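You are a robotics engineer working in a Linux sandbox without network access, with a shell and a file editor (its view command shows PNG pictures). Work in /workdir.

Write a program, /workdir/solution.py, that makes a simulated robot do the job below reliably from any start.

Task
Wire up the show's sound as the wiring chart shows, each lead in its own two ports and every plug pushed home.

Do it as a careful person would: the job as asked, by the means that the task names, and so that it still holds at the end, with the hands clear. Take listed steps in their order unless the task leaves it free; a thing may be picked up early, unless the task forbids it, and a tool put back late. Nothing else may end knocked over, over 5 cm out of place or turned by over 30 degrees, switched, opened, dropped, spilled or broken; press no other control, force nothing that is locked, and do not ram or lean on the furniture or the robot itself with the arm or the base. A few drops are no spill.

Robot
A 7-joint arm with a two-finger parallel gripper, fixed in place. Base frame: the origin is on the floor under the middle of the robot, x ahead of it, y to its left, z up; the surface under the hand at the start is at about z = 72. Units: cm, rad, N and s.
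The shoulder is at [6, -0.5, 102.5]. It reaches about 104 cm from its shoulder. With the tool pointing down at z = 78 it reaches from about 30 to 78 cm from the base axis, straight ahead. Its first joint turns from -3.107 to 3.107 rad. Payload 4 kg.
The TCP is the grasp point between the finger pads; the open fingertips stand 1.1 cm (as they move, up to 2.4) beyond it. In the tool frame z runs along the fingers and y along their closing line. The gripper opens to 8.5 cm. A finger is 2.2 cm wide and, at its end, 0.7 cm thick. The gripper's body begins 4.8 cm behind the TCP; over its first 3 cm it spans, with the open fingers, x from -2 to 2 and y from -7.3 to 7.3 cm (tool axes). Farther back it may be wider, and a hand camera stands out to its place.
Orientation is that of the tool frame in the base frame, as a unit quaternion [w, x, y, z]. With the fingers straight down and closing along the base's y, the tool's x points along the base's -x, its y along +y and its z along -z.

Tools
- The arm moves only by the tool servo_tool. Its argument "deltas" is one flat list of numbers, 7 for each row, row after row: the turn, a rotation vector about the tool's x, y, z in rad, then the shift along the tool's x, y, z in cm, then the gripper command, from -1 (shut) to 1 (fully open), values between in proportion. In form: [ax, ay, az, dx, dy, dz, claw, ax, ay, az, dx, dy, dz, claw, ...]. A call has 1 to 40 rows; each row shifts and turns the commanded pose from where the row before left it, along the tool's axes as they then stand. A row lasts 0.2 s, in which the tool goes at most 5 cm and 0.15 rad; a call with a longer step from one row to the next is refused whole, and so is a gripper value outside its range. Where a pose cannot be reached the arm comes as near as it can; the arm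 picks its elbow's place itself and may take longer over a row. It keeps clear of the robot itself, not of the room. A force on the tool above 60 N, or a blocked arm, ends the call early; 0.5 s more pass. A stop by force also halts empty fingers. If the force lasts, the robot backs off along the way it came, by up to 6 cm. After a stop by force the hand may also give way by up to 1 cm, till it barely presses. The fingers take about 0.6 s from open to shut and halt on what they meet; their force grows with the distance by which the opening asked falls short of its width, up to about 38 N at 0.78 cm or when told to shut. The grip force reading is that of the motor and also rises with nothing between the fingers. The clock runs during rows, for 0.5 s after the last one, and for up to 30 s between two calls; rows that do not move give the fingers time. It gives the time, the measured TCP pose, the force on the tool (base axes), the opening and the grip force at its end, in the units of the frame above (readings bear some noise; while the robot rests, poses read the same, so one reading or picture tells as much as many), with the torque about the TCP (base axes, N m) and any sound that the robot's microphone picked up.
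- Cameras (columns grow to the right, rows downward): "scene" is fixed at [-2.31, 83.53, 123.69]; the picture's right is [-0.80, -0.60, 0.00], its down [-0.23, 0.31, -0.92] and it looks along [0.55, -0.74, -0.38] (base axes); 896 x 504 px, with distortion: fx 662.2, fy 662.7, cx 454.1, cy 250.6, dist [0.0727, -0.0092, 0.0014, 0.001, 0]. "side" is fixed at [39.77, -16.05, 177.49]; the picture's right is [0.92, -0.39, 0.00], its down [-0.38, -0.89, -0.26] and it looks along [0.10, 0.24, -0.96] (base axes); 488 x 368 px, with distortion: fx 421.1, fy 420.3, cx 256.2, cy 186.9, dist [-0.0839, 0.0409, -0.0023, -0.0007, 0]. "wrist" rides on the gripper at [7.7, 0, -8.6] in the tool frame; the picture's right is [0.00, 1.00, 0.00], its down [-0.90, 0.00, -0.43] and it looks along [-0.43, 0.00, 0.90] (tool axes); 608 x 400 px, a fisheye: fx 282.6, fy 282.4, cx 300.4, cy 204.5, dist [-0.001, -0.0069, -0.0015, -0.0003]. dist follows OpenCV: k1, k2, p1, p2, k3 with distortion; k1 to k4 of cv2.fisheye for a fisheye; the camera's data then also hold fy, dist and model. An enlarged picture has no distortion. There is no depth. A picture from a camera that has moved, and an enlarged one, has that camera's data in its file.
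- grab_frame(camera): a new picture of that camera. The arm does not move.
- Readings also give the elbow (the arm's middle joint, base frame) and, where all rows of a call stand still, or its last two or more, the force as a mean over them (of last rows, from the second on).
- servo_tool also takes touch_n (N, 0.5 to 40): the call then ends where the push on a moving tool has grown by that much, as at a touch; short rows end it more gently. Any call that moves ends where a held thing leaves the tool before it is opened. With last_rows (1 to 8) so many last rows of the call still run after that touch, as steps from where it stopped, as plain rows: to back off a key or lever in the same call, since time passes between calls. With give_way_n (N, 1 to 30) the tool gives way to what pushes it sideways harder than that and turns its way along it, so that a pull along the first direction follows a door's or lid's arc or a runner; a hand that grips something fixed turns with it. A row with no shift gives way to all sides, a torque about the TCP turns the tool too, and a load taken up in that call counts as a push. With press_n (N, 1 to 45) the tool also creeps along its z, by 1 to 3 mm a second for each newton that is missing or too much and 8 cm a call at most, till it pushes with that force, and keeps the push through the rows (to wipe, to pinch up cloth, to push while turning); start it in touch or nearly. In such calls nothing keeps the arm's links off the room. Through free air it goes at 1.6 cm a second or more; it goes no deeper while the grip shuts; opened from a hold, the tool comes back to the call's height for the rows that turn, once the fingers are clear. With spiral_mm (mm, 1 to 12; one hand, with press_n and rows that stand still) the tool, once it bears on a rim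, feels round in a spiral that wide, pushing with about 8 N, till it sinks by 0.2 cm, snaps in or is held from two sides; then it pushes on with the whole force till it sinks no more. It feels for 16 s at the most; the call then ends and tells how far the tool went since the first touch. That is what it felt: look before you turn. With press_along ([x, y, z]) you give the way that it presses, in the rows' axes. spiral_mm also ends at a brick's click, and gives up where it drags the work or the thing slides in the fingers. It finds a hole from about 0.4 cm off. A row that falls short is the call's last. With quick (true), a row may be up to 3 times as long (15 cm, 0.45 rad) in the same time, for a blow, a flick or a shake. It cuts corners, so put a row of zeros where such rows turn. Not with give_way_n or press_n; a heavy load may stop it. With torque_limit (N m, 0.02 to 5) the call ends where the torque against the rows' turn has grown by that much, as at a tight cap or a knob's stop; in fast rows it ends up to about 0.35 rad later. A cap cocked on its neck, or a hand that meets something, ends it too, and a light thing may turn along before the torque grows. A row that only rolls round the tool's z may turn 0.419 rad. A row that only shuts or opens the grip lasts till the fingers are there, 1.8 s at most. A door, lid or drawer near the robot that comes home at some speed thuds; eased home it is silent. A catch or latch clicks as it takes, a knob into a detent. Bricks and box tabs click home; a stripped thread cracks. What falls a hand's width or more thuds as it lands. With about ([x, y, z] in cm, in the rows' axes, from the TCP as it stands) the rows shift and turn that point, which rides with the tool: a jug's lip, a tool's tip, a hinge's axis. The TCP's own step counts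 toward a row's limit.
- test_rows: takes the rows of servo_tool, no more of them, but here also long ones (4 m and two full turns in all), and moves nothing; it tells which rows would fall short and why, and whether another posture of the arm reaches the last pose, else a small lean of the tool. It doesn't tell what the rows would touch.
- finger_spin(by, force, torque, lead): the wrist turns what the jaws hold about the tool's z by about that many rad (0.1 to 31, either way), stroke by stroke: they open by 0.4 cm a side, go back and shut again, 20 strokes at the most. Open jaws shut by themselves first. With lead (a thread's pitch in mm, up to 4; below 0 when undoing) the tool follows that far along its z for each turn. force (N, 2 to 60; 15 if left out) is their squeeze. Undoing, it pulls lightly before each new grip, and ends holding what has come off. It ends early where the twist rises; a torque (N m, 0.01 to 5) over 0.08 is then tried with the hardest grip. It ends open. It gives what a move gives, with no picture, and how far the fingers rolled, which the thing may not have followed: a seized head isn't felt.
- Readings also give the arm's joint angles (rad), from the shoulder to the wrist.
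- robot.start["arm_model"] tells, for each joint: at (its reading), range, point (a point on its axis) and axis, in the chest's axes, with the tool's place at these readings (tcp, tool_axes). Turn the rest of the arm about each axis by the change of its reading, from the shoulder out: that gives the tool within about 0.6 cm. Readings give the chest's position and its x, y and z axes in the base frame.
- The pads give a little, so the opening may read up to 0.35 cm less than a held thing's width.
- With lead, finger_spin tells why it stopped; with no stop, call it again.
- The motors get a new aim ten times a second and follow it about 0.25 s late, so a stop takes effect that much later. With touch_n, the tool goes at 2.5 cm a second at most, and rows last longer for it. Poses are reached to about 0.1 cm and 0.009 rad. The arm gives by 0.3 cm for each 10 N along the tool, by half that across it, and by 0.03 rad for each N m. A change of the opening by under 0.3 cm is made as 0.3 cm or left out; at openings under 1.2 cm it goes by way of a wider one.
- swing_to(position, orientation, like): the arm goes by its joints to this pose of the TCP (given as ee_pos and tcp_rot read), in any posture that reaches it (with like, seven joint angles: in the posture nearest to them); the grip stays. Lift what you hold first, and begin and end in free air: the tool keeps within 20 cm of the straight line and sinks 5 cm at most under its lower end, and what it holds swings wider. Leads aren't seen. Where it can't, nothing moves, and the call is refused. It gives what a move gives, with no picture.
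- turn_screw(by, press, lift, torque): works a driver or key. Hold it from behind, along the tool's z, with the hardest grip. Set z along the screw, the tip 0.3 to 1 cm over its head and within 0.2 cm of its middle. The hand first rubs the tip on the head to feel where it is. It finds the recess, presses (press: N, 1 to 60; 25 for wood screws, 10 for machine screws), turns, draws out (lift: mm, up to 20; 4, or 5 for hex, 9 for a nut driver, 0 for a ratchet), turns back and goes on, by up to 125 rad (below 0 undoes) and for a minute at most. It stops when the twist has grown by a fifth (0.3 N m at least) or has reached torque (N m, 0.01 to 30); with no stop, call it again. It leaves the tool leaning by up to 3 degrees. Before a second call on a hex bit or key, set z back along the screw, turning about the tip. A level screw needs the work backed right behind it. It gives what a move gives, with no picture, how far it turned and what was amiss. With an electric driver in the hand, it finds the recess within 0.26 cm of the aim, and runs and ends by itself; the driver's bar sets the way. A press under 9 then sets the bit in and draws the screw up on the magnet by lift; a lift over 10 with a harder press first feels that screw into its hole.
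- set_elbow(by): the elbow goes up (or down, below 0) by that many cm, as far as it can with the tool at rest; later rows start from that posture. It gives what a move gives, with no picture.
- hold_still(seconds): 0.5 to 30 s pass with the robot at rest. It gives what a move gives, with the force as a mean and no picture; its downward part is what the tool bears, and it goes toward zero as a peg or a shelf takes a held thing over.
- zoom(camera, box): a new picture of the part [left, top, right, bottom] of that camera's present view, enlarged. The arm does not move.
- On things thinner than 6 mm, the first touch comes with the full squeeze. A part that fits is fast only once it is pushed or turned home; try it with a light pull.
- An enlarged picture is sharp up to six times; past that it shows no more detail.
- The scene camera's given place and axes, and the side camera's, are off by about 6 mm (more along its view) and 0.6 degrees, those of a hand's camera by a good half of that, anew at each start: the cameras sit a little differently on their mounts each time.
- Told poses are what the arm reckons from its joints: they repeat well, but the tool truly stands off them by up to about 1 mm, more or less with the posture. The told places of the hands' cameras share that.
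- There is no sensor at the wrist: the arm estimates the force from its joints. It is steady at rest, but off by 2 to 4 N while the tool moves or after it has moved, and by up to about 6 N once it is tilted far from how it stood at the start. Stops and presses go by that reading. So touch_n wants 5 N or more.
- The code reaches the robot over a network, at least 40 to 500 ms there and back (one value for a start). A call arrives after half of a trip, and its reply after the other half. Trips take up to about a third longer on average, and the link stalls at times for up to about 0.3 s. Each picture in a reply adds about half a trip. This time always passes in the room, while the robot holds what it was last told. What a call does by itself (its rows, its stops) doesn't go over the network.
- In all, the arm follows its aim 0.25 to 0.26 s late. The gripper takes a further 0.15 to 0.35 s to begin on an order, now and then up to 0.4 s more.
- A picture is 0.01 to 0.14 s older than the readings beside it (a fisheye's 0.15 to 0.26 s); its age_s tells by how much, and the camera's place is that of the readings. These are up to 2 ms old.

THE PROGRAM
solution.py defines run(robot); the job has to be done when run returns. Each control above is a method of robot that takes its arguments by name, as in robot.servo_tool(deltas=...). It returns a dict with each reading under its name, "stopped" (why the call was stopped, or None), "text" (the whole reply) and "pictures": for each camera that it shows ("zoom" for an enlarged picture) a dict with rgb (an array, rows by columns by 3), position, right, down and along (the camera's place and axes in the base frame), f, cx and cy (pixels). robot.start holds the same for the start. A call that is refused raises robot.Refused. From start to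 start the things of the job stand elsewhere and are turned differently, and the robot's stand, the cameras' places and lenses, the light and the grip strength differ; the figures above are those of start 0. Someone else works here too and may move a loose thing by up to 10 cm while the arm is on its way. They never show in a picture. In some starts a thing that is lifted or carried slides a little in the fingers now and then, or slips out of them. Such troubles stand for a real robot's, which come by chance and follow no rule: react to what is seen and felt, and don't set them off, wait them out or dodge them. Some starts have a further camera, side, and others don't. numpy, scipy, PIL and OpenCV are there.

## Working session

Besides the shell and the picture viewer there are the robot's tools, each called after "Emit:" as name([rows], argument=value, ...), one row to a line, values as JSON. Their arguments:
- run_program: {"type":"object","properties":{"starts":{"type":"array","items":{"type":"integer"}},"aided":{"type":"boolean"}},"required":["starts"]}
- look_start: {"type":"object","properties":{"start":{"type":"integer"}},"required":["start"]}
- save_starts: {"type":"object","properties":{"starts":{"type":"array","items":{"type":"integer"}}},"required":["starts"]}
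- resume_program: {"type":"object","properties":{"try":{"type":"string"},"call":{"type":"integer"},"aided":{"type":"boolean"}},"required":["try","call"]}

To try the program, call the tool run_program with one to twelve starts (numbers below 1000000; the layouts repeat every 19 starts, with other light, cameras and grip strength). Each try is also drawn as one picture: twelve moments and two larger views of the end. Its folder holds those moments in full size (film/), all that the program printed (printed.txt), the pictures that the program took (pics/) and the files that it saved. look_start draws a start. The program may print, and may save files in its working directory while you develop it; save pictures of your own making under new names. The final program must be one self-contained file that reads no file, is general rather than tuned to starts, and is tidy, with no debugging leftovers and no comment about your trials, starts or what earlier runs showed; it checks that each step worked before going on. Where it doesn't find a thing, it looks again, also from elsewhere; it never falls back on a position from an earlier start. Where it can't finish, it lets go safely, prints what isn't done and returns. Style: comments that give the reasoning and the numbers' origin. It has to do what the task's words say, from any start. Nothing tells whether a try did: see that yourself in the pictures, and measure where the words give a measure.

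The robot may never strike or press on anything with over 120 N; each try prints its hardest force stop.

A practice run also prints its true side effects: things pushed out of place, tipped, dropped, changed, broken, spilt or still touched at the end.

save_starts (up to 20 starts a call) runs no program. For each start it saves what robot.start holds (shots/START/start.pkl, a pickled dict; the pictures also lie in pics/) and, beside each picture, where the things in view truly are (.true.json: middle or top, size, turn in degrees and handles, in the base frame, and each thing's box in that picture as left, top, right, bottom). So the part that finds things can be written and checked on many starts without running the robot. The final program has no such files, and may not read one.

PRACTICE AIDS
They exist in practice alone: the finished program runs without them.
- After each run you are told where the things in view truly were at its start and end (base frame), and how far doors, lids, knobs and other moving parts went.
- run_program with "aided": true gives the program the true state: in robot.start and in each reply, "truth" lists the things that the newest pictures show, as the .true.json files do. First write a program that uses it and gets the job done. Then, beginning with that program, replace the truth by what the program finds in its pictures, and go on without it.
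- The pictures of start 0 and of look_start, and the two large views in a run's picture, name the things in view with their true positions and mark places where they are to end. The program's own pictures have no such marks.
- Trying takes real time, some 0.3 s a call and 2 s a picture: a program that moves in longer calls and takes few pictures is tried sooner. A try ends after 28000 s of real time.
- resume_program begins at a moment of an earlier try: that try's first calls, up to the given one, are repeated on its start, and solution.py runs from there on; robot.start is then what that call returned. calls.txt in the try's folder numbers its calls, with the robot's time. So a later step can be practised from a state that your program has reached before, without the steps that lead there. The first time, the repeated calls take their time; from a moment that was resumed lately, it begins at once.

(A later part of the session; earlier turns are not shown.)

```bash
mkdir -p /workdir/dev/src && cd /workdir/dev/src && cat > a_core.py <<'E'
"""Patch the six leads between the sound boxes as the wiring chart shows.

The hand camera finds the row of ports and, from the same pictures, its own true place on
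the hand.  Each plug is then looked for on the table, taken by its barrel, measured in the
fingers, felt into its port and pushed until it is home.  A plug that can't be taken where
it lies is first moved into the open.  At the end every port is looked at again.

Lengths are in cm, angles in rad.  Once the ports are found, all places are in the "desk
frame": the box fronts are the plane x = 0, x points into them, y runs to the left along
them and z = 0 is the table top.  A pose of the hand is (x, y, z, yaw, tilt, roll): the
middle of the shut fingertips, the heading of the hand's camera side, how far the fingers
point ahead of straight down, and the roll about the heading.
"""
import itertools

import cv2
import numpy as np
from scipy import ndimage, optimize, sparse
from scipy.sparse import csgraph
from scipy.spatial.transform import Rotation

rad = np.radians

TABLE_Z = 72.0      # the task's figure for the table top, base frame
TIP = 2.4           # the task's figure: shut fingertips beyond the TCP
FULL_OPEN = 8.5

# The equipment, as measured in enlarged pictures.  The ports' places along the row only
# tell which ring is which; each port is measured anew.
PORT_PATTERN = {
    "HOST OUT": 36.0, "GUEST OUT": 28.0, "STOVE OUT": 20.0,
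    "MIXER IN 1": 11.8, "MIXER IN 2": 7.4, "MIXER IN 3": 3.0,
    "MIXER A": -3.0, "MIXER B": -7.4, "MIXER MON": -11.8,
    "RECORDER A": -20.2, "RECORDER B": -25.0, "SPEAKER IN": -35.7,
}
PORT_Z = 4.0        # ports above the table
RING_R = 0.87       # the grey ring round each port


class Trouble(Exception):
    """A step did not work; the text says what was seen or felt."""


# ---------------------------------------------------------------------------- geometry

def wrap(angle):
    return (angle + np.pi) % (2 * np.pi) - np.pi


def unit(v):
    return v / np.linalg.norm(v, axis=-1, keepdims=True)


def heading(yaw):
    return np.stack([np.cos(yaw), np.sin(yaw), np.zeros_like(yaw)], -1)


def tool_axes(pose):
    """The tool's x, y, z as columns, for one pose or an array of them."""
    angles = np.asarray(pose, float)[..., [3, 5, 4]] * [1, 1, -1]
    return Rotation.from_euler("ZXY", angles).as_matrix() * [1, -1, -1]


def pose_from(tip, axes, near_yaw):
    yaw, roll, pitch = Rotation.from_matrix(axes * [1, -1, -1]).as_euler("ZXY")
    return np.r_[tip, near_yaw + wrap(yaw - near_yaw), -pitch, roll]


def shifted(pose, shift):
    return np.r_[pose[:3] + shift, pose[3:]]


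def grid(*values):
    """Every combination of the values, one to a row."""
    return np.array(list(itertools.product(*values)), float)


class Frame:
    """A level frame, given by its origin and its yaw in the base frame."""

    def __init__(self, x=0.0, y=0.0, yaw=0.0):
        self.origin = np.array([x, y, TABLE_Z])
        self.yaw = yaw
        self.axes = Rotation.from_euler("z", yaw).as_matrix()

    def from_base(self, points):
        return (np.asarray(points) - self.origin) @ self.axes

    def to_base(self, points):
        return np.asarray(points) @ self.axes.T + self.origin


class View:
    """A picture with its camera placed in a frame.

    mount corrects the told place: a rotation vector and a shift, in the camera's own axes.
    """

    def __init__(self, picture, frame, mount=np.zeros(6)):
        self.picture = picture
        self.rgb = picture["rgb"]
        told = np.column_stack([picture[k] for k in ("right", "down", "along")])
        self.position = frame.from_base(picture["position"] + told @ mount[3:])
        self.axes = frame.axes.T @ told @ Rotation.from_rotvec(mount[:3]).as_matrix()
        self.f = np.array([picture["f"], picture.get("fy", picture["f"])])
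        self.centre = np.array([picture["cx"], picture["cy"]])

    def project(self, points):
        return self.pixels((points - self.position) @ self.axes)

    def pixels(self, local):
        """Pixels of points that are given in the camera's own axes."""
        xy, depth = local[..., :2], local[..., 2:]
        model, k = self.picture.get("model"), self.picture.get("dist")
        if model == "fisheye":
            r = np.linalg.norm(xy, axis=-1, keepdims=True) + 1e-9
            t = np.arctan2(r, depth)
            xy = xy / r * t * np.polyval(np.r_[k[::-1], 1], t * t)
        else:
            xy = xy / np.maximum(depth, 1e-3)
            if model == "radial":       # the tangential terms are under a pixel
                r2 = np.minimum((xy * xy).sum(-1, keepdims=True), 2.0)
                xy = xy * np.polyval([k[4], k[1], k[0], 1], r2)
        return xy * self.f + self.centre

    def rays(self, pixels):
        """Unit rays through pixels of an enlarged (so undistorted) picture."""
        xy = (np.asarray(pixels) - self.centre) / self.f
        return unit(xy @ self.axes[:, :2].T + self.axes[:, 2])

    def on_plane(self, pixels, axis, level):
        """Where those rays meet the plane on which that coordinate has that level."""
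        rays = self.rays(pixels)
        return self.position + rays * ((level - self.position[axis]) / rays[..., axis, None])

    def sample(self, points):
        """The colours at a 2-D array of points, and which of them lie in the picture."""
        px = self.project(points).astype(np.float32)
        seen = ((px > 0) & (px < np.array(self.rgb.shape[1::-1]) - 1)).all(-1)
        seen &= unit(points - self.position) @ self.axes[:, 2] > 0.5
        colours = cv2.remap(self.rgb, px[..., 0], px[..., 1], cv2.INTER_LINEAR,
                            borderMode=cv2.BORDER_REPLICATE)
        return colours.astype(np.float32), seen


# ------------------------------------------------------------------------------ the arm

class Arm:
    """The robot's controls, with poses in a frame of our choice."""

    def __init__(self, robot):
        self.robot = robot
        self.reply = start = robot.start
        self.frame = Frame()
        self.mount = np.zeros(6)
        self.opening = FULL_OPEN
        model = start["arm_model"]
        joints = np.array(model["point"]) @ np.array(start["chest axes"]) + start["chest position"]
        self.shoulder = joints[1]
        self.upper_arm = np.linalg.norm(joints[3] - joints[1])
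        self.forearm = np.linalg.norm(joints[5] - joints[3])
        self.wrist_to_tip = np.linalg.norm(joints[5] - start["ee_pos"]) + TIP
        # With the elbow up, the yaw is the sum of the first and the last joint.  Counting
        # it on from there, without wrapping, keeps every turn inside that joint's range.
        self.aim = np.zeros(6)
        self.aim[3] = self.azimuth(self.frame.from_base(start["ee_pos"])) + start["joint angles"][6]
        self.aim = self.measured()
        self.lens = View(start["pictures"]["wrist"], self.frame)
        axes = tool_axes(self.aim)
        self.told_camera = ((self.lens.position - self.aim[:3]) @ axes, axes.T @ self.lens.axes)

    def measured(self):
        w, x, y, z = self.reply["tcp_rot"]
        axes = self.frame.axes.T @ Rotation.from_quat([x, y, z, w]).as_matrix()
        tip = self.frame.from_base(self.reply["ee_pos"]) + TIP * axes[:, 2]
        return pose_from(tip, axes, self.aim[3])

    def force(self):
        return np.array(self.reply.get("mean force", self.reply["wrist_force"])) @ self.frame.axes

    def use_frame(self, frame):
        self.aim[:3] = frame.from_base(self.frame.to_base(self.aim[:3]))
        self.aim[3] += self.frame.yaw - frame.yaw
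        self.frame = frame

    def camera_in_tool(self):
        """The hand camera's place (from the fingertips) and axes, in the tool's axes."""
        place, axes = self.told_camera
        turn = Rotation.from_rotvec(self.mount[:3]).as_matrix()
        return place + axes @ self.mount[3:], axes @ turn

    # Reach.

    def azimuth(self, points):
        """The heading from the shoulder to the points; it doesn't jump anywhere in front."""
        d = self.frame.to_base(points) - self.shoulder
        return np.arctan2(d[..., 1], d[..., 0]) - self.frame.yaw

    def unwound(self, poses):
        """The same poses, with yaws that put the last joint inside its range."""
        poses = np.array(poses, float)
        azimuth = self.azimuth(poses[..., :3] - self.wrist_to_tip * tool_axes(poses)[..., 2])
        poses[..., 3] = azimuth + wrap(poses[..., 3] - azimuth)
        return poses

    def strain(self, poses):
        """How hard poses are on the arm, elbow up: 0 is easy, from 1 on they are shunned.

        Joint 4 lets the wrist be 24.4 to 73.5 cm from the shoulder, joint 6 bends 2.04 rad
        and joint 7 turns 3.05 rad.  Near those ends the arm swings its elbow far out.
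        """
        axes = tool_axes(poses)
        wrist = poses[..., :3] - self.wrist_to_tip * axes[..., 2]
        line = wrist - self.frame.from_base(self.shoulder)
        span = np.linalg.norm(line, axis=-1)
        corner = (self.forearm ** 2 + span ** 2 - self.upper_arm ** 2) / (2 * self.forearm * span)
        slope = np.arcsin(line[..., 2] / span) - np.arccos(np.clip(corner, -1, 1))
        azimuth = self.azimuth(wrist)
        forearm = heading(azimuth) * np.cos(slope)[..., None]
        forearm[..., 2] = np.sin(slope)
        bend = np.arccos(np.clip((forearm * axes[..., 2]).sum(-1), -1, 1))
        twist = np.abs(wrap(poses[..., 3] - azimuth))
        over_base = np.linalg.norm(line[..., :2], axis=-1)
        return np.max([(30 - span) / 4.5, (span - 67) / 5, (bend - 1.6) / 0.3, (twist - 2.2) / 0.75,
                       (20 - over_base) / 8, np.zeros_like(span)], axis=0)

    # Moving.

    def call(self, name, **arguments):
        self.reply = getattr(self.robot, name)(**arguments)
        return self.reply

    def rows(self, poses, step, turn=0.14):
        """Rows from the present aim through the poses, each with the pose it ends at."""
        rows, last = [], self.aim
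        for goal in poses:
            start, change = last, goal - last
            angle = np.linalg.norm(change[3:])
            plain_roll = not np.any(np.abs(np.r_[start[4:], goal[4:], change[:3]]) > 1e-6)
            count = max((np.linalg.norm(change[:3]) + TIP * np.linalg.norm(change[4:])) / step,
                        angle * (1 + abs(np.sin(goal[5]))) ** 0.5 / (0.4 if plain_roll else turn))
            for share in np.linspace(0, 1, int(count) + 2)[1:]:
                pose = start + share * change
                a, b = tool_axes(last), tool_axes(pose)
                shift = (pose[:3] - TIP * b[:, 2] - last[:3] + TIP * a[:, 2]) @ a
                rows.append((np.r_[Rotation.from_matrix(a.T @ b).as_rotvec(), shift], pose))
                last = pose
        return rows

    def deltas(self, steps):
        claw = 2 * self.opening / FULL_OPEN - 1
        return [float(v) for step in steps for v in (*step, claw)]

    def can(self, *poses):
        """Whether the arm, from its present posture, can follow this way."""
        for step, turn in ((4.0, 0.14), (8.0, 0.3), (20.0, 0.7)):
            rows = self.rows(poses, step, turn)
            if len(rows) <= 40:
                break
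        try:
            reply = self.robot.test_rows(deltas=self.deltas(r for r, _ in rows))
        except self.robot.Refused:
            return False
        return "fall short" not in reply["text"]

    def move(self, *poses, step=4.0, **options):
        """Go through the poses, step cm to a row; False if the arm was stopped on the way."""
        rows = self.rows(poses, step)
        for i in range(0, len(rows), 40):
            part = rows[i:i + 40]
            reply = self.call("servo_tool", deltas=self.deltas(r for r, _ in part), **options)
            self.aim = part[-1][1]
            if reply["stopped"] or "out of reach" in reply["text"]:
                self.aim = self.measured()
                return False
        return True

    def grip(self, opening):
        """Drive the fingers to this opening; gives the opening that they reached."""
        self.opening = opening
        return self.call("servo_tool", deltas=self.deltas([np.zeros(6)]))["opening"]

    def swing(self, pose):
        """Go to the pose by the joints, into the plain posture with the elbow up."""
        pose = self.unwound(pose)
        axes = self.frame.axes @ tool_axes(pose)
        azimuth = self.azimuth(pose[:3])
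        like = [azimuth + self.frame.yaw, 0.4, 0.0, 1.7, 0.0, 1.0, pose[3] - azimuth]
        self.call("swing_to", position=(self.frame.to_base(pose[:3]) - TIP * axes[:, 2]).tolist(),
                  orientation=np.roll(Rotation.from_matrix(axes).as_quat(), 1).tolist(),
                  like=[float(q) for q in like])
        self.aim = pose
        self.aim = self.measured()

    # Looking.

    def pixels_from(self, poses, points):
        """Where the points would lie in the hand camera's picture: poses by points by 2."""
        place, camera_axes = self.camera_in_tool()
        local = (points - poses[:, None, :3]) @ tool_axes(poses)
        return self.lens.pixels((local - place) @ camera_axes)

    def look(self, points):
        """An enlarged picture from the hand camera, just wide enough for the points."""
        px = self.pixels_from(self.measured()[None], np.asarray(points, float))[0]
        size = np.array(self.lens.rgb.shape[1::-1])
        low = np.clip(px.min(0), 1, size - 42)
        high = np.clip(px.max(0), low + 40, size - 1)
        picture = self.robot.zoom(camera="wrist", box=np.r_[low, high].tolist())["pictures"]["zoom"]
        return View(picture, self.frame, self.mount)

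E
cat > b_survey.py <<'E'

# -------------------------------------------------------------------- finding the ports

def guess_rows(views):
    """Rough frames for the row of boxes from wide pictures, the likeliest first.

    Seen from above, the row is a dark bar, 78 cm long, beside a brighter strip of table
    with thin coloured lines on it.
    """
    ticks = np.arange(-100, 100, 0.5)
    x, y = np.meshgrid(ticks + 20, ticks, indexing="ij")
    shades, coloured = [], []
    for view in views:
        rgb, seen = view.sample(np.dstack([x, y, np.full_like(x, PORT_Z)]))
        shades.append((np.log(rgb.mean(2) + 8) * seen, seen))
        rgb, seen = view.sample(np.dstack([x, y, np.full_like(x, 0.3)]))
        tint = (rgb + 10) / (rgb + 10).mean(2, keepdims=True)
        around = cv2.medianBlur(np.clip(tint * 80, 0, 255).astype(np.uint8), 11) / 80
        thin = (np.linalg.norm(tint - around, axis=2) > 0.25) & seen
        coloured.append(cv2.dilate(thin.astype(np.uint8), np.ones((3, 3))))
    leads = np.sum(coloured, 0) >= 2        # on the table top, two views agree

    def strip(image, depth, length, ahead):
        return np.roll(cv2.blur(image, (2 * length, 2 * depth)), -2 * ahead, 0)

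    guesses = []
    for yaw in rad(np.arange(-180, 180, 3)):
        turn = cv2.getRotationMatrix2D((200, 200), -np.degrees(yaw), 1)

        def turned(image):
            return cv2.warpAffine(image.astype(np.float32), turn, (400, 400))

        contrast = 0
        for shade, seen in shades:
            shade, seen = turned(shade), turned(seen)
            bar, table = strip(seen, 6, 78, 3), strip(seen, 10, 78, -9)
            step = strip(shade, 10, 78, -9) / (table + 1e-3) - strip(shade, 6, 78, 3) / (bar + 1e-3)
            contrast = contrast + np.minimum(bar, table) * np.clip(step, -1, 0.9)
        score = np.maximum(contrast, 0) * np.maximum(strip(turned(leads), 24, 76, -13), 0)
        i, j = np.unravel_index(score.argmax(), score.shape)
        column, row = cv2.invertAffineTransform(turn) @ [j, i, 1]
        # The boxes' shadow makes the bar begin about 3 cm early.
        front = np.array([row / 2 - 80, column / 2 - 100, 0]) + 3 * heading(yaw)
        guesses.append((score[i, j], Frame(front[0], front[1], yaw)))
    frames = []
    for _, frame in sorted(guesses, key=lambda guess: -guess[0]):
        faces_robot = frame.from_base(np.zeros(3))[0] < -30
        if faces_robot and all(abs(wrap(frame.yaw - other.yaw)) > 0.35 for other in frames):
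            frames.append(frame)
    return frames[:4]


def ellipse_points(ellipse, scale):
    """48 points round an OpenCV ellipse that is enlarged by scale (one value or 48)."""
    centre, (a, b), angle = ellipse
    t = np.linspace(0, 2 * np.pi, 48, endpoint=False)
    z = (a * np.cos(t) + 1j * b * np.sin(t)) / 2 * scale * np.exp(1j * rad(angle))
    return np.stack([z.real, z.imag], -1) + centre


def find_rings(view):
    """Outlines (48 pixels each) of evenly bright rings with a dark middle on a dark ground."""
    grey = cv2.GaussianBlur(view.rgb.min(2).astype(np.float32), (0, 0), 0.8)

    def shades(ellipse, scales):
        px = np.stack([ellipse_points(ellipse, s) for s in scales])
        return ndimage.map_coordinates(grey, [px[..., 1], px[..., 0]], order=1, mode="nearest")

    rings = []
    for level in 16 * 1.17 ** np.arange(16):    # the light varies, so try many levels
        contours, _ = cv2.findContours((grey > level).astype(np.uint8), cv2.RETR_LIST,
                                       cv2.CHAIN_APPROX_NONE)
        for contour in contours:
            if not 30 < len(contour) < 900:
                continue
            ellipse = cv2.fitEllipse(contour)
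            centre, (a, b), _ = ellipse
            if not (a > 6 and b < 5 * a and abs(cv2.contourArea(contour) / (np.pi * a * b / 4) - 1) < 0.04):
                continue
            if any(np.linalg.norm(ring.mean(0) - centre) < b / 2 for ring in rings):
                continue
            band = shades(ellipse, (0.68, 0.8))
            bright, ground = np.median(band), np.median(shades(ellipse, [1.25]))
            if (bright < 1.3 * ground or shades(ellipse, [0.08]).mean() > 0.75 * bright
                    or band.std() > 0.25 * (bright - ground)):
                continue
            # The outline is where the shade falls most steeply on the way out.
            scales = np.linspace(0.7, 1.3, 25)
            fall = np.maximum(-np.diff(shades(ellipse, scales), axis=0), 0) ** 2
            edge = ((scales[1:] + scales[:-1]) / 2) @ fall / (fall.sum(0) + 1e-9)
            rings.append(ellipse_points(cv2.fitEllipse(ellipse_points(ellipse, edge).astype(np.float32)), 1))
    return rings


class Survey:
    """Gathers the rings seen from several places and works out the ports from them."""

    def __init__(self, arm):
        self.arm = arm
        self.sightings = []     # (picture, pixel of a ring's middle)
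        self.pattern = np.array(list(PORT_PATTERN.values()))

    def add(self, view):
        for ring in find_rings(view):
            # A port's ring has the right size if it is taken to be at the ports' height;
            # the letters O on the boxes are smaller.
            middle = view.on_plane(ring.mean(0), 2, PORT_Z)
            rays = view.rays(ring)
            radius = np.linalg.norm(rays - rays.mean(0), axis=1).max() * np.linalg.norm(middle - view.position)
            if abs(radius / RING_R - 1) < 0.15:
                self.sightings.append((view.picture, ring.mean(0)))

    def places(self):
        frame, mount = self.arm.frame, self.arm.mount
        return np.array([View(picture, frame, mount).on_plane(px, 2, PORT_Z)
                         for picture, px in self.sightings]).reshape(-1, 3)

    def match(self):
        """Lay the pattern of ports on the rings, and move the arm's frame onto it."""
        places = self.places() @ [1, 1j, 0]
        best = (0, None)
        for a, b in itertools.combinations(places, 2):
            for p, q in itertools.combinations(self.pattern, 2):
                if p - q < 8 or abs(abs(a - b) - (p - q)) > 0.8:
                    continue
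                left, right = (a, b) if a.imag > b.imag else (b, a)
                along = (left - right) / abs(a - b)
                miss = np.abs(places[:, None] - (left + (self.pattern - p) * along))
                score = np.maximum(1 - (miss.min(0) / 1.5) ** 2, 0).sum()
                if score > best[0]:
                    best = (score, miss)
        if best[0] < 4.5:       # three evenly spaced ports occur twice in the row
            return False
        near = best[1].min(1) < 1.5
        along, origin = np.polyfit(self.pattern[best[1].argmin(1)[near]], places[near], 1)
        x, y, _ = self.arm.frame.to_base([origin.real, origin.imag, 0])
        self.arm.use_frame(Frame(x, y, self.arm.frame.yaw + np.angle(along / 1j)))
        return True

    def named(self):
        """The sightings that lie on a port, with that port's number."""
        miss = np.abs((self.places() @ [1, 1j, 0])[:, None] - 1j * self.pattern)
        return [(*seen, m.argmin()) for seen, m in zip(self.sightings, miss) if m.min() < 1.5]

    def adjust(self):
        """Fit the camera's mount, the row and each port to all sightings together."""
        arm, named = self.arm, self.named()
        views = [View(picture, arm.frame) for picture, _, _ in named]
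        axes = np.array([view.axes for view in views])
        places = np.array([view.position for view in views])
        rays = np.array([view.rays(px) @ view.axes for view, (_, px, _) in zip(views, named)])
        number = [n for _, _, n in named]

        def ports(v):
            return np.column_stack([v[6] + v[7] * v[9:], v[9:], np.full(12, v[8])])

        def misses(v):
            true_rays = np.einsum("nij,nj->ni", axes, Rotation.from_rotvec(v[:3]).apply(rays))
            return np.cross(true_rays, ports(v)[number] - places - axes @ v[3:6])

        def residuals(v):
            # Each term is divided by its spread: 1 mm for the arm, and the task's
            # 0.35 degrees and 3.5 mm for the mount.
            return np.r_[misses(v).ravel() / 0.1, v[:3] / rad(0.35), v[3:6] / 0.35,
                         (v[8] - PORT_Z) / 0.05, (v[9:] - self.pattern) / 1.0]

        fit = optimize.least_squares(residuals, np.r_[np.zeros(8), PORT_Z, self.pattern],
                                     loss="soft_l1", f_scale=1.5).x
        found = arm.frame.to_base(ports(fit))
        x, y, _ = arm.frame.to_base([fit[6], 0, 0])
        arm.mount = fit[:6]
        arm.use_frame(Frame(x, y, arm.frame.yaw - np.arctan(fit[7])))
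        self.miss = np.linalg.norm(misses(fit), axis=1)
        return dict(zip(PORT_PATTERN, arm.frame.from_base(found)))


def viewing_pose(arm, points, eye, twist=0.0, lean=0.0):
    """A pose that puts the hand camera near eye and shows the points, clear of the fingers.

    twist and lean are wishes: the last joint's angle and the hand's tilt.
    """
    wishes = grid((0, -4, 4, 8), (0, -6, 6, -14, 14), (0, 6), rad(np.arange(-135, 136, 15)),
                  rad([-20, 0, 10, 20, 35]), rad([-30, -15, 0, 15, 30]))
    poses = wishes + np.r_[eye, arm.azimuth(np.asarray(eye, float)), 0, 0]
    poses[:, :3] -= tool_axes(poses) @ arm.camera_in_tool()[0]
    px = arm.pixels_from(poses, np.asarray(points, float))
    # The open fingers begin at row 245 of the picture; its corners are dark.
    outside = np.maximum(np.abs(px - [304, 125]) - [220, 115], 0).sum(-1).max(-1)
    strain = arm.strain(poses)
    cost = (outside / 10 + np.linalg.norm(wishes[:, :3], axis=1) / 6 + 2 * strain + 100 * (strain > 0.9)
            + np.abs(wishes[:, 3] - twist) + 2 * np.abs(poses[:, 4] - lean) + 2 * np.abs(poses[:, 5]))
    return arm.unwound(poses[cost.argmin()])


def front_patch(y, half_width):
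    """The corners of a piece of the box fronts, from the table to above the ports."""
    return grid([0], (y - half_width, y + half_width), (0, 8))


def find_ports(arm):
    """Find the row of boxes, set the arm's frame on it and give each port's place."""
    views = [View(arm.robot.start["pictures"][name], arm.frame) for name in ("scene", "wrist")]
    # Should no guess be right, look all round at the arm's middle reach.
    all_round = [Frame(*(55 * heading(yaw))[:2], yaw) for yaw in rad([0, -45, 45, -90, 90])]
    for frame in guess_rows(views) + all_round:
        arm.use_frame(frame)
        survey = Survey(arm)
        for y in (0, -12, 12):
            # High enough to clear the chart, whose top is 32 cm over the table.
            patch = grid((-6, 6), (y - 16, y + 16), [PORT_Z])
            if arm.move(viewing_pose(arm, patch, (-26, y, 38))):
                survey.add(arm.look(patch))
            if survey.match():
                break
        else:
            continue
        break
    else:
        raise Trouble("the row of ports was not found")

    # Three passes with the hand turned and tilted differently part the mount's errors
    # from the ports' places.  The eye sees the fronts at about 45 degrees.
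    stations = [25, 0, -25]
    for twist, lean in ((rad(110), 0), (0, rad(35)), (rad(-110), 0)):
        for y in stations:
            patch = front_patch(y, 14)
            if arm.move(viewing_pose(arm, patch, (-21, 0.9 * y, 29), twist, lean)):
                survey.add(arm.look(patch))
        stations.reverse()
    survey.match()
    survey.adjust()
    arm.survey = survey
    return survey.adjust()

E
cat > /workdir/dev/debug.py <<'E'

# ---- development harness (not part of the final program)
import pickle as _pk, time as _tm, traceback as _tb
class _Spy:
    def __init__(s, robot):
        s._r = robot; s.log = []; s.Refused = robot.Refused; s.start = robot.start; s.t0 = _tm.time(); s.clock = 0
    def __getattr__(s, name):
        f = getattr(s._r, name)
        def g(**k):
            r = f(**k); n = len(s.log) + 1
            s.log.append((name, k, r))
            if 'ee_pos' in r:
                s.clock = r['clock']
                extra = [l for l in r['text'].split('\n') if not l.startswith(('clock','ee_pos','tcp_rot','wrist_force','mean force','moment','opening','grip_force','joint','elbow','chest'))]
                a = globals().get('_ARM'); p = ''
                if a is not None:
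                    a.reply = r; m = a.measured(); p = '%s %s F%s' % (m[:3].round(2), np.degrees(m[3:]).round(1), a.force().round(0))
                print('  #%d %s t=%.0f/%.0f %s o=%.2f q=%s %s %s' % (n, name[:5], r['clock'], _tm.time() - s.t0, p, r['opening'], np.round(r['joint angles'], 1), {x: y for x, y in k.items() if x in ('press_n','spiral_mm','touch_n')} or '', ' | '.join(extra)))
            elif name == 'test_rows':
                if 'every row' not in r['text']: print('  #%d test: %s' % (n, r['text'][:200].replace('\n', ' | ')))
            else: print('  #%d %s' % (n, name))
            return r
        return g
_init = Arm.__init__
def _spy_init(self, robot):
    _init(self, robot); globals()['_ARM'] = self
Arm.__init__ = _spy_init
_NOTES = []
def note(kind, **k):
    _NOTES.append((kind, len(_SPY.log), k))
_run = run
def run(robot):
    np.set_printoptions(suppress=True, linewidth=200)
    global _SPY
    _SPY = spy = _Spy(robot)
    try: _run(spy)
    except Exception: print(_tb.format_exc())
    a = globals().get('_ARM')
    _pk.dump(dict(start=robot.start, log=spy.log, notes=_NOTES, frame=a and (*a.frame.origin[:2], a.frame.yaw), mount=a and a.mount), open('log.pkl', 'wb'))
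E
cat > /workdir/dev/build.sh <<'E'
#!/bin/bash
# build.sh [test-file]  -> solution.py with harness ; build.sh final -> clean
cd /workdir
if [ "$1" = final ]; then cat dev/src/*.py > solution.py; else cat dev/src/*.py $@ dev/debug.py > solution.py; fi
cat dev/src/*.py > dev/sol.py
python3 -m py_compile solution.py && wc -l solution.py
E
chmod +x /workdir/dev/build.sh
cat > /workdir/dev/t1.py <<'E'
def run(robot):
    arm = Arm(robot)
    ports = find_ports(arm)
    s = arm.survey
    print('frame', arm.frame.origin, np.degrees(arm.frame.yaw), 'mount', np.degrees(arm.mount[:3]).round(2), arm.mount[3:].round(2))
    print('ports', np.array([p[1] for p in ports.values()]).round(2), list(ports.values())[0])
    print('counts', np.bincount([n for _, _, n in s.named()], minlength=12), 'miss', np.percentile(s.miss, [50, 90, 100]).round(3))
    note('ports', ports=ports)
    patch = grid([12], (-18, 18), [3]).tolist() + grid([22], (-18, 18), [32]).tolist()
    arm.move(viewing_pose(arm, patch, (-16, 0, 40), rad(-110), 0)); note('chart'); arm.look(patch)
    for y in (-22, 0, 22):
        patch = grid((0.5, -28), (y - 17, y + 17), [0])
        arm.move(viewing_pose(arm, patch, (-14, y, 36), 0, rad(10))); note('table', y=y); arm.look(patch)
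E
cd /workdir; dev/build.sh dev/t1.py; cat > /tmp/a.py <<'E'
import sys,time,pickle;sys.path.insert(0,'dev')
from sol import *
class Rb:pass
for i in (0,3,6,11):
    rb=Rb();rb.start=pickle.load(open(f'shots/{i}/start.pkl','rb'));arm=Arm(rb)
    t=time.time();fr=guess_rows([View(rb.start['pictures'][n],arm.frame) for n in('scene','wrist')]);print(i,time.time()-t,[(f.origin.round(),round(np.degrees(f.yaw))) for f in fr],arm.aim.round(2),arm.told_camera[0],arm.upper_arm,arm.forearm,arm.wrist_to_tip)
    arm.use_frame(fr[0]);t=time.time()
    def show(p):print('  ',p[:3].round(1),np.degrees(p[3:]).round(),arm.strain(p).round(2),arm.pixels_from(p[None],np.array(patch))[0].round().tolist(), max(np.linalg.norm(r[:3]) for r,_ in arm.rows([p],4.)).round(3))
    patch=grid((-6,6),(-16,16),[4]);show(viewing_pose(arm,patch,(-26,0,38)));print(time.time()-t)
    for tw,le in((rad(110),0),(0,rad(35)),(rad(-110),0)):
        for y in(25,0,-25):
            patch=front_patch(y,14);show(viewing_pose(arm,patch,(-21,.9*y,29),tw,le))
    patch = grid([12], (-18, 18), [3]).tolist() + grid([22], (-18, 18), [32]).tolist();show(viewing_pose(arm, patch, (-16, 0, 40), rad(-110), 0))
    for y in (-22, 0, 22):
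        patch = grid((0.5, -28), (y - 17, y + 17), [0]);show(viewing_pose(arm, patch, (-14, y, 36), 0, rad(10)))
E
python3 /tmp/a.py
```

```text
597 solution.py
0 1.1902835369110107 [(array([63., 14., 72.]), 0), (array([86., 24., 72.]), 60), (array([63., 33., 72.]), 21), (array([62.,  8., 72.]), -21)] [42.09 18.48 33.26  3.14 -0.    0.  ] [  7.7    0.06 -11.  ] 42.0762096667131 31.43466804236546 33.35000946789644
   [-26.5  -5.7  25.8] [86. 10.  0.] 0.0 [[447.0, 239.0], [441.0, 12.0], [508.0, 230.0], [506.0, 27.0]] 0.138
0.10905599594116211
   [-10.3  19.8  21.3] [166. -20.   0.] 0.0 [[254.0, 171.0], [245.0, 216.0], [461.0, 135.0], [489.0, 174.0]] 0.071
   [-12.7  -7.5  21.5] [128. -20. -15.] 0.0 [[303.0, 170.0], [321.0, 212.0], [440.0, 12.0], [487.0, 29.0]] 0.121
   [-20.6 -30.2  24. ] [93.  0.  0.] 0.0 [[434.0, 211.0], [458.0, 239.0], [464.0, 21.0], [499.0, 13.0]] 0.138
   [-21.   22.6  15.6] [16. 35.  0.] 0.0 [[435.0, 110.0], [465.0, 76.0], [225.0, 56.0], [209.0, 14.0]] 0.139
   [-21.    0.1  15.6] [-22.  35.   0.] 0.0 [[339.0, 53.0], [347.0, 9.0], [136.0, 133.0], [101.0, 105.0]] 0.138
   [-18.4 -24.8  16. ] [ 48.  35. -15.] 0.0 [[437.0, 236.0], [482.0, 230.0], [302.0, 70.0], [322.0, 29.0]] 0.119
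   [-18.7  25.5  22. ] [-59.  20.   0.] 0.0 [[237.0, 42.0], [222.0, 12.0], [137.0, 218.0], [103.0, 228.0]] 0.139
   [-20.    7.6  24. ] [-97.   0.   0.] 0.06 [[131.0, 17.0], [96.0, 8.0], [171.0, 204.0], [147.0, 232.0]] 0.138
   [-12.1 -15.7  21.6] [-132.  -20.   15.] 0.0 [[153.0, 13.0], [106.0, 30.0], [299.0, 162.0], [280.0, 204.0]] 0.124
   [-14.4   6.2  35.5] [-85.  10.  30.] 0.08 [[275.0, 23.0], [263.0, 205.0], [106.0, -1.0], [104.0, 234.0]] 0.116
   [-19.6 -22.5  23.8] [ 6. 10.  0.] 0.0 [[435.0, 45.0], [187.0, 20.0], [407.0, 242.0], [174.0, 220.0]] 0.138
   [-19.7  -0.4  23.8] [ 4. 10.  0.] 0.0 [[432.0, 42.0], [184.0, 23.0], [410.0, 240.0], [176.0, 223.0]] 0.14
   [-19.7  22.5  23.8] [-4. 10.  0.] 0.0 [[417.0, 23.0], [169.0, 42.0], [425.0, 223.0], [191.0, 240.0]] 0.134
3 1.3796193599700928 [(array([ 40., -46.,  72.]), -96), (array([ 32., -43.,  72.]), -75), (array([ 90., -60.,  72.]), 9), (array([ 29., -52.,  72.]), -117)] [ 18.63 -39.69  30.82  -3.14  -0.     0.  ] [  7.66        -0.07719986 -10.9998628 ] 42.07747519938335 31.434157383184303 33.380043581016466
   [-27.3  -3.2  25. ] [67. 20.  0.] 0.0 [[474.0, 231.0], [389.0, 19.0], [527.0, 199.0], [452.0, 7.0]] 0.133
0.1163334846496582
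   [-9.9 23.8 21.6] [176. -20. -15.] 0.0 [[166.0, 182.0], [161.0, 229.0], [372.0, 135.0], [401.0, 171.0]] 0.123
   [-10.3  -2.5  21.3] [166. -20.   0.] 0.0 [[236.0, 174.0], [225.0, 219.0], [444.0, 137.0], [470.0, 177.0]] 0.137
   [-12.2 -29.1  21.3] [143. -20.   0.] 0.0 [[297.0, 190.0], [297.0, 235.0], [481.0, 90.0], [517.0, 123.0]] 0.137
   [-18.   20.5  16.1] [ 56.  35. -15.] 0.0 [[420.0, 231.0], [465.0, 224.0], [302.0, 53.0], [322.0, 12.0]] 0.127
   [-20.9  -0.1  15.6] [16. 35.  0.] 0.0 [[451.0, 116.0], [484.0, 85.0], [241.0, 58.0], [229.0, 14.0]] 0.132
   [-17.  -22.6  15.6] [-37.  35.   0.] 0.0 [[322.0, 59.0], [327.0, 14.0], [136.0, 190.0], [95.0, 173.0]] 0.127
   [-21.   22.4  15.6] [-4. 35.  0.] 0.0 [[378.0, 73.0], [396.0, 31.0], [162.0, 92.0], [134.0, 57.0]] 0.117
   [-21.   -0.1  15.6] [-14.  35.   0.] 0.0 [[367.0, 60.0], [381.0, 18.0], [155.0, 110.0], [124.0, 77.0]] 0.137
   [-17.  -22.6  15.6] [-52.  35.   0.] 0.0 [[273.0, 60.0], [267.0, 15.0], [126.0, 234.0], [82.0, 228.0]] 0.137
   [-15.2   0.7  35.4] [-79.  10.  30.] 0.69 [[279.0, 35.0], [253.0, 214.0], [107.0, 6.0], [100.0, 239.0]] 0.079
   [-19.6 -22.2  23.8] [ 1. 10.  0.] 0.0 [[426.0, 33.0], [177.0, 30.0], [416.0, 233.0], [181.0, 229.0]] 0.136
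   [-19.6   0.5  23.8] [-6. 10.  0.] 0.0 [[413.0, 19.0], [165.0, 45.0], [427.0, 219.0], [194.0, 242.0]] 0.137
   [-19.6  21.4  23.8] [ 5. 10.  0.] 0.09 [[433.0, 43.0], [185.0, 21.0], [408.0, 240.0], [174.0, 221.0]] 0.13
6 1.3759245872497559 [(array([ 48., -44.,  72.]), -93), (array([ 70., -44.,  72.]), -72), (array([ 84., -34.,  72.]), -51), (array([ 71., -61.,  72.]), -30)] [ 44.77 -30.93  31.17  -3.14  -0.     0.  ] [  7.62286665  -0.01189237 -10.98524097] 42.072545176343205 31.44449802795064 33.35014724443322
   [-26.4  -5.6  25.9] [86. 10.  0.] 0.0 [[447.0, 239.0], [441.0, 12.0], [508.0, 230.0], [506.0, 27.0]] 0.137
0.10313701629638672
   [-10.   24.1  21.6] [178. -20. -15.] 0.03 [[160.0, 181.0], [153.0, 228.0], [367.0, 140.0], [395.0, 176.0]] 0.122
   [-10.2  -1.8  21.3] [170. -20.   0.] 0.0 [[224.0, 171.0], [210.0, 215.0], [433.0, 144.0], [457.0, 185.0]] 0.136
   [-11.4 -27.6  21.3] [152. -20.   0.] 0.0 [[267.0, 188.0], [261.0, 234.0], [462.0, 112.0], [494.0, 149.0]] 0.139
   [-18.   20.7  16.1] [ 58.  35. -15.] 0.0 [[421.0, 238.0], [467.0, 233.0], [310.0, 57.0], [330.0, 16.0]] 0.132
   [-20.9   0.   15.6] [20. 35.  0.] 0.0 [[461.0, 127.0], [495.0, 98.0], [255.0, 54.0], [246.0, 10.0]] 0.131
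   [-20.9 -22.5  15.6] [-13.  35.   0.] 0.25 [[386.0, 60.0], [404.0, 18.0], [174.0, 103.0], [146.0, 68.0]] 0.13
   [-20.9  22.5  15.6] [13. 35.  0.] 0.0 [[427.0, 103.0], [455.0, 67.0], [214.0, 60.0], [197.0, 18.0]] 0.132
   [-20.9  -0.   15.6] [-10.  35.   0.] 0.0 [[380.0, 65.0], [397.0, 24.0], [165.0, 101.0], [136.0, 66.0]] 0.135
   [-17.  -22.5  15.6] [-43.  35.   0.] 0.0 [[304.0, 58.0], [304.0, 13.0], [132.0, 207.0], [89.0, 194.0]] 0.14
   [-12.1  -7.8  34.8] [-60.  20.  30.] 0.22 [[313.0, 79.0], [237.0, 242.0], [144.0, 6.0], [87.0, 235.0]] 0.111
   [-19.6 -21.4  23.9] [-6. 10.  0.] 0.0 [[414.0, 19.0], [166.0, 45.0], [427.0, 219.0], [194.0, 242.0]] 0.13
   [-19.6   0.2  23.9] [-2. 10.  0.] 0.0 [[422.0, 28.0], [173.0, 36.0], [421.0, 228.0], [186.0, 235.0]] 0.136
   [-18.7  16.4  29.9] [83. 10.  0.] 0.05 [[423.0, 221.0], [403.0, 15.0], [253.0, 243.0], [221.0, 33.0]] 0.135
11 1.331425666809082 [(array([50., 30., 72.]), 30), (array([38., 51., 72.]), 57), (array([46., 63., 72.]), 105), (array([60., 25., 72.]), 9)] [25.62 41.85 27.29  3.14  0.    0.  ] [  7.67720466  -0.06       -10.9946628 ] 42.07956748827154 31.438749975150095 33.34001616030606
   [-26.4  -5.6  25.8] [85. 10.  0.] 0.0 [[448.0, 238.0], [440.0, 10.0], [508.0, 229.0], [505.0, 25.0]] 0.127
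0.10114002227783203
   [-10.6  18.9  21.3] [161. -20.   0.] 0.0 [[271.0, 173.0], [265.0, 219.0], [475.0, 123.0], [505.0, 160.0]] 0.133
   [-19.8  -7.6  24. ] [99.  0.  0.] 0.0 [[426.0, 207.0], [450.0, 235.0], [471.0, 21.0], [507.0, 14.0]] 0.112
   [-24.8 -30.2  24. ] [91.  0.  0.] 0.16 [[460.0, 206.0], [487.0, 233.0], [484.0, 22.0], [521.0, 17.0]] 0.073
   [-21.   22.4  15.6] [11. 35.  0.] 0.03 [[421.0, 98.0], [448.0, 62.0], [207.0, 63.0], [188.0, 22.0]] 0.139
   [-20.4  -0.6  22. ] [ 9. 20.  0.] 0.0 [[420.0, 74.0], [447.0, 52.0], [218.0, 42.0], [200.0, 13.0]] 0.138
   [-21.  -22.6  15.6] [16. 35.  0.] 0.14 [[467.0, 123.0], [502.0, 94.0], [259.0, 61.0], [250.0, 17.0]] 0.134
   [-22.5  24.   24. ] [-79.   0.   0.] 0.0 [[150.0, 24.0], [116.0, 16.0], [142.0, 213.0], [116.0, 240.0]] 0.138
   [-20.2   7.6  24. ] [-96.   0.   0.] 0.0 [[133.0, 13.0], [98.0, 4.0], [169.0, 201.0], [144.0, 229.0]] 0.139
   [-12.  -15.9  21.5] [-134.  -20.   15.] 0.0 [[154.0, 20.0], [108.0, 38.0], [305.0, 165.0], [287.0, 207.0]] 0.124
   [-13.6   6.9  36.4] [-97.   0.  30.] 0.07 [[257.0, 11.0], [280.0, 192.0], [84.0, 24.0], [130.0, 250.0]] 0.112
   [-19.6 -22.7  23.8] [ 6. 10.  0.] 0.0 [[435.0, 46.0], [188.0, 19.0], [406.0, 243.0], [173.0, 218.0]] 0.14
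   [-19.6  -0.8  23.8] [ 7. 10.  0.] 0.0 [[437.0, 49.0], [190.0, 17.0], [404.0, 245.0], [171.0, 216.0]] 0.139
   [-19.6  21.5  23.8] [ 5. 10.  0.] 0.0 [[433.0, 43.0], [185.0, 22.0], [409.0, 240.0], [175.0, 222.0]] 0.134
```

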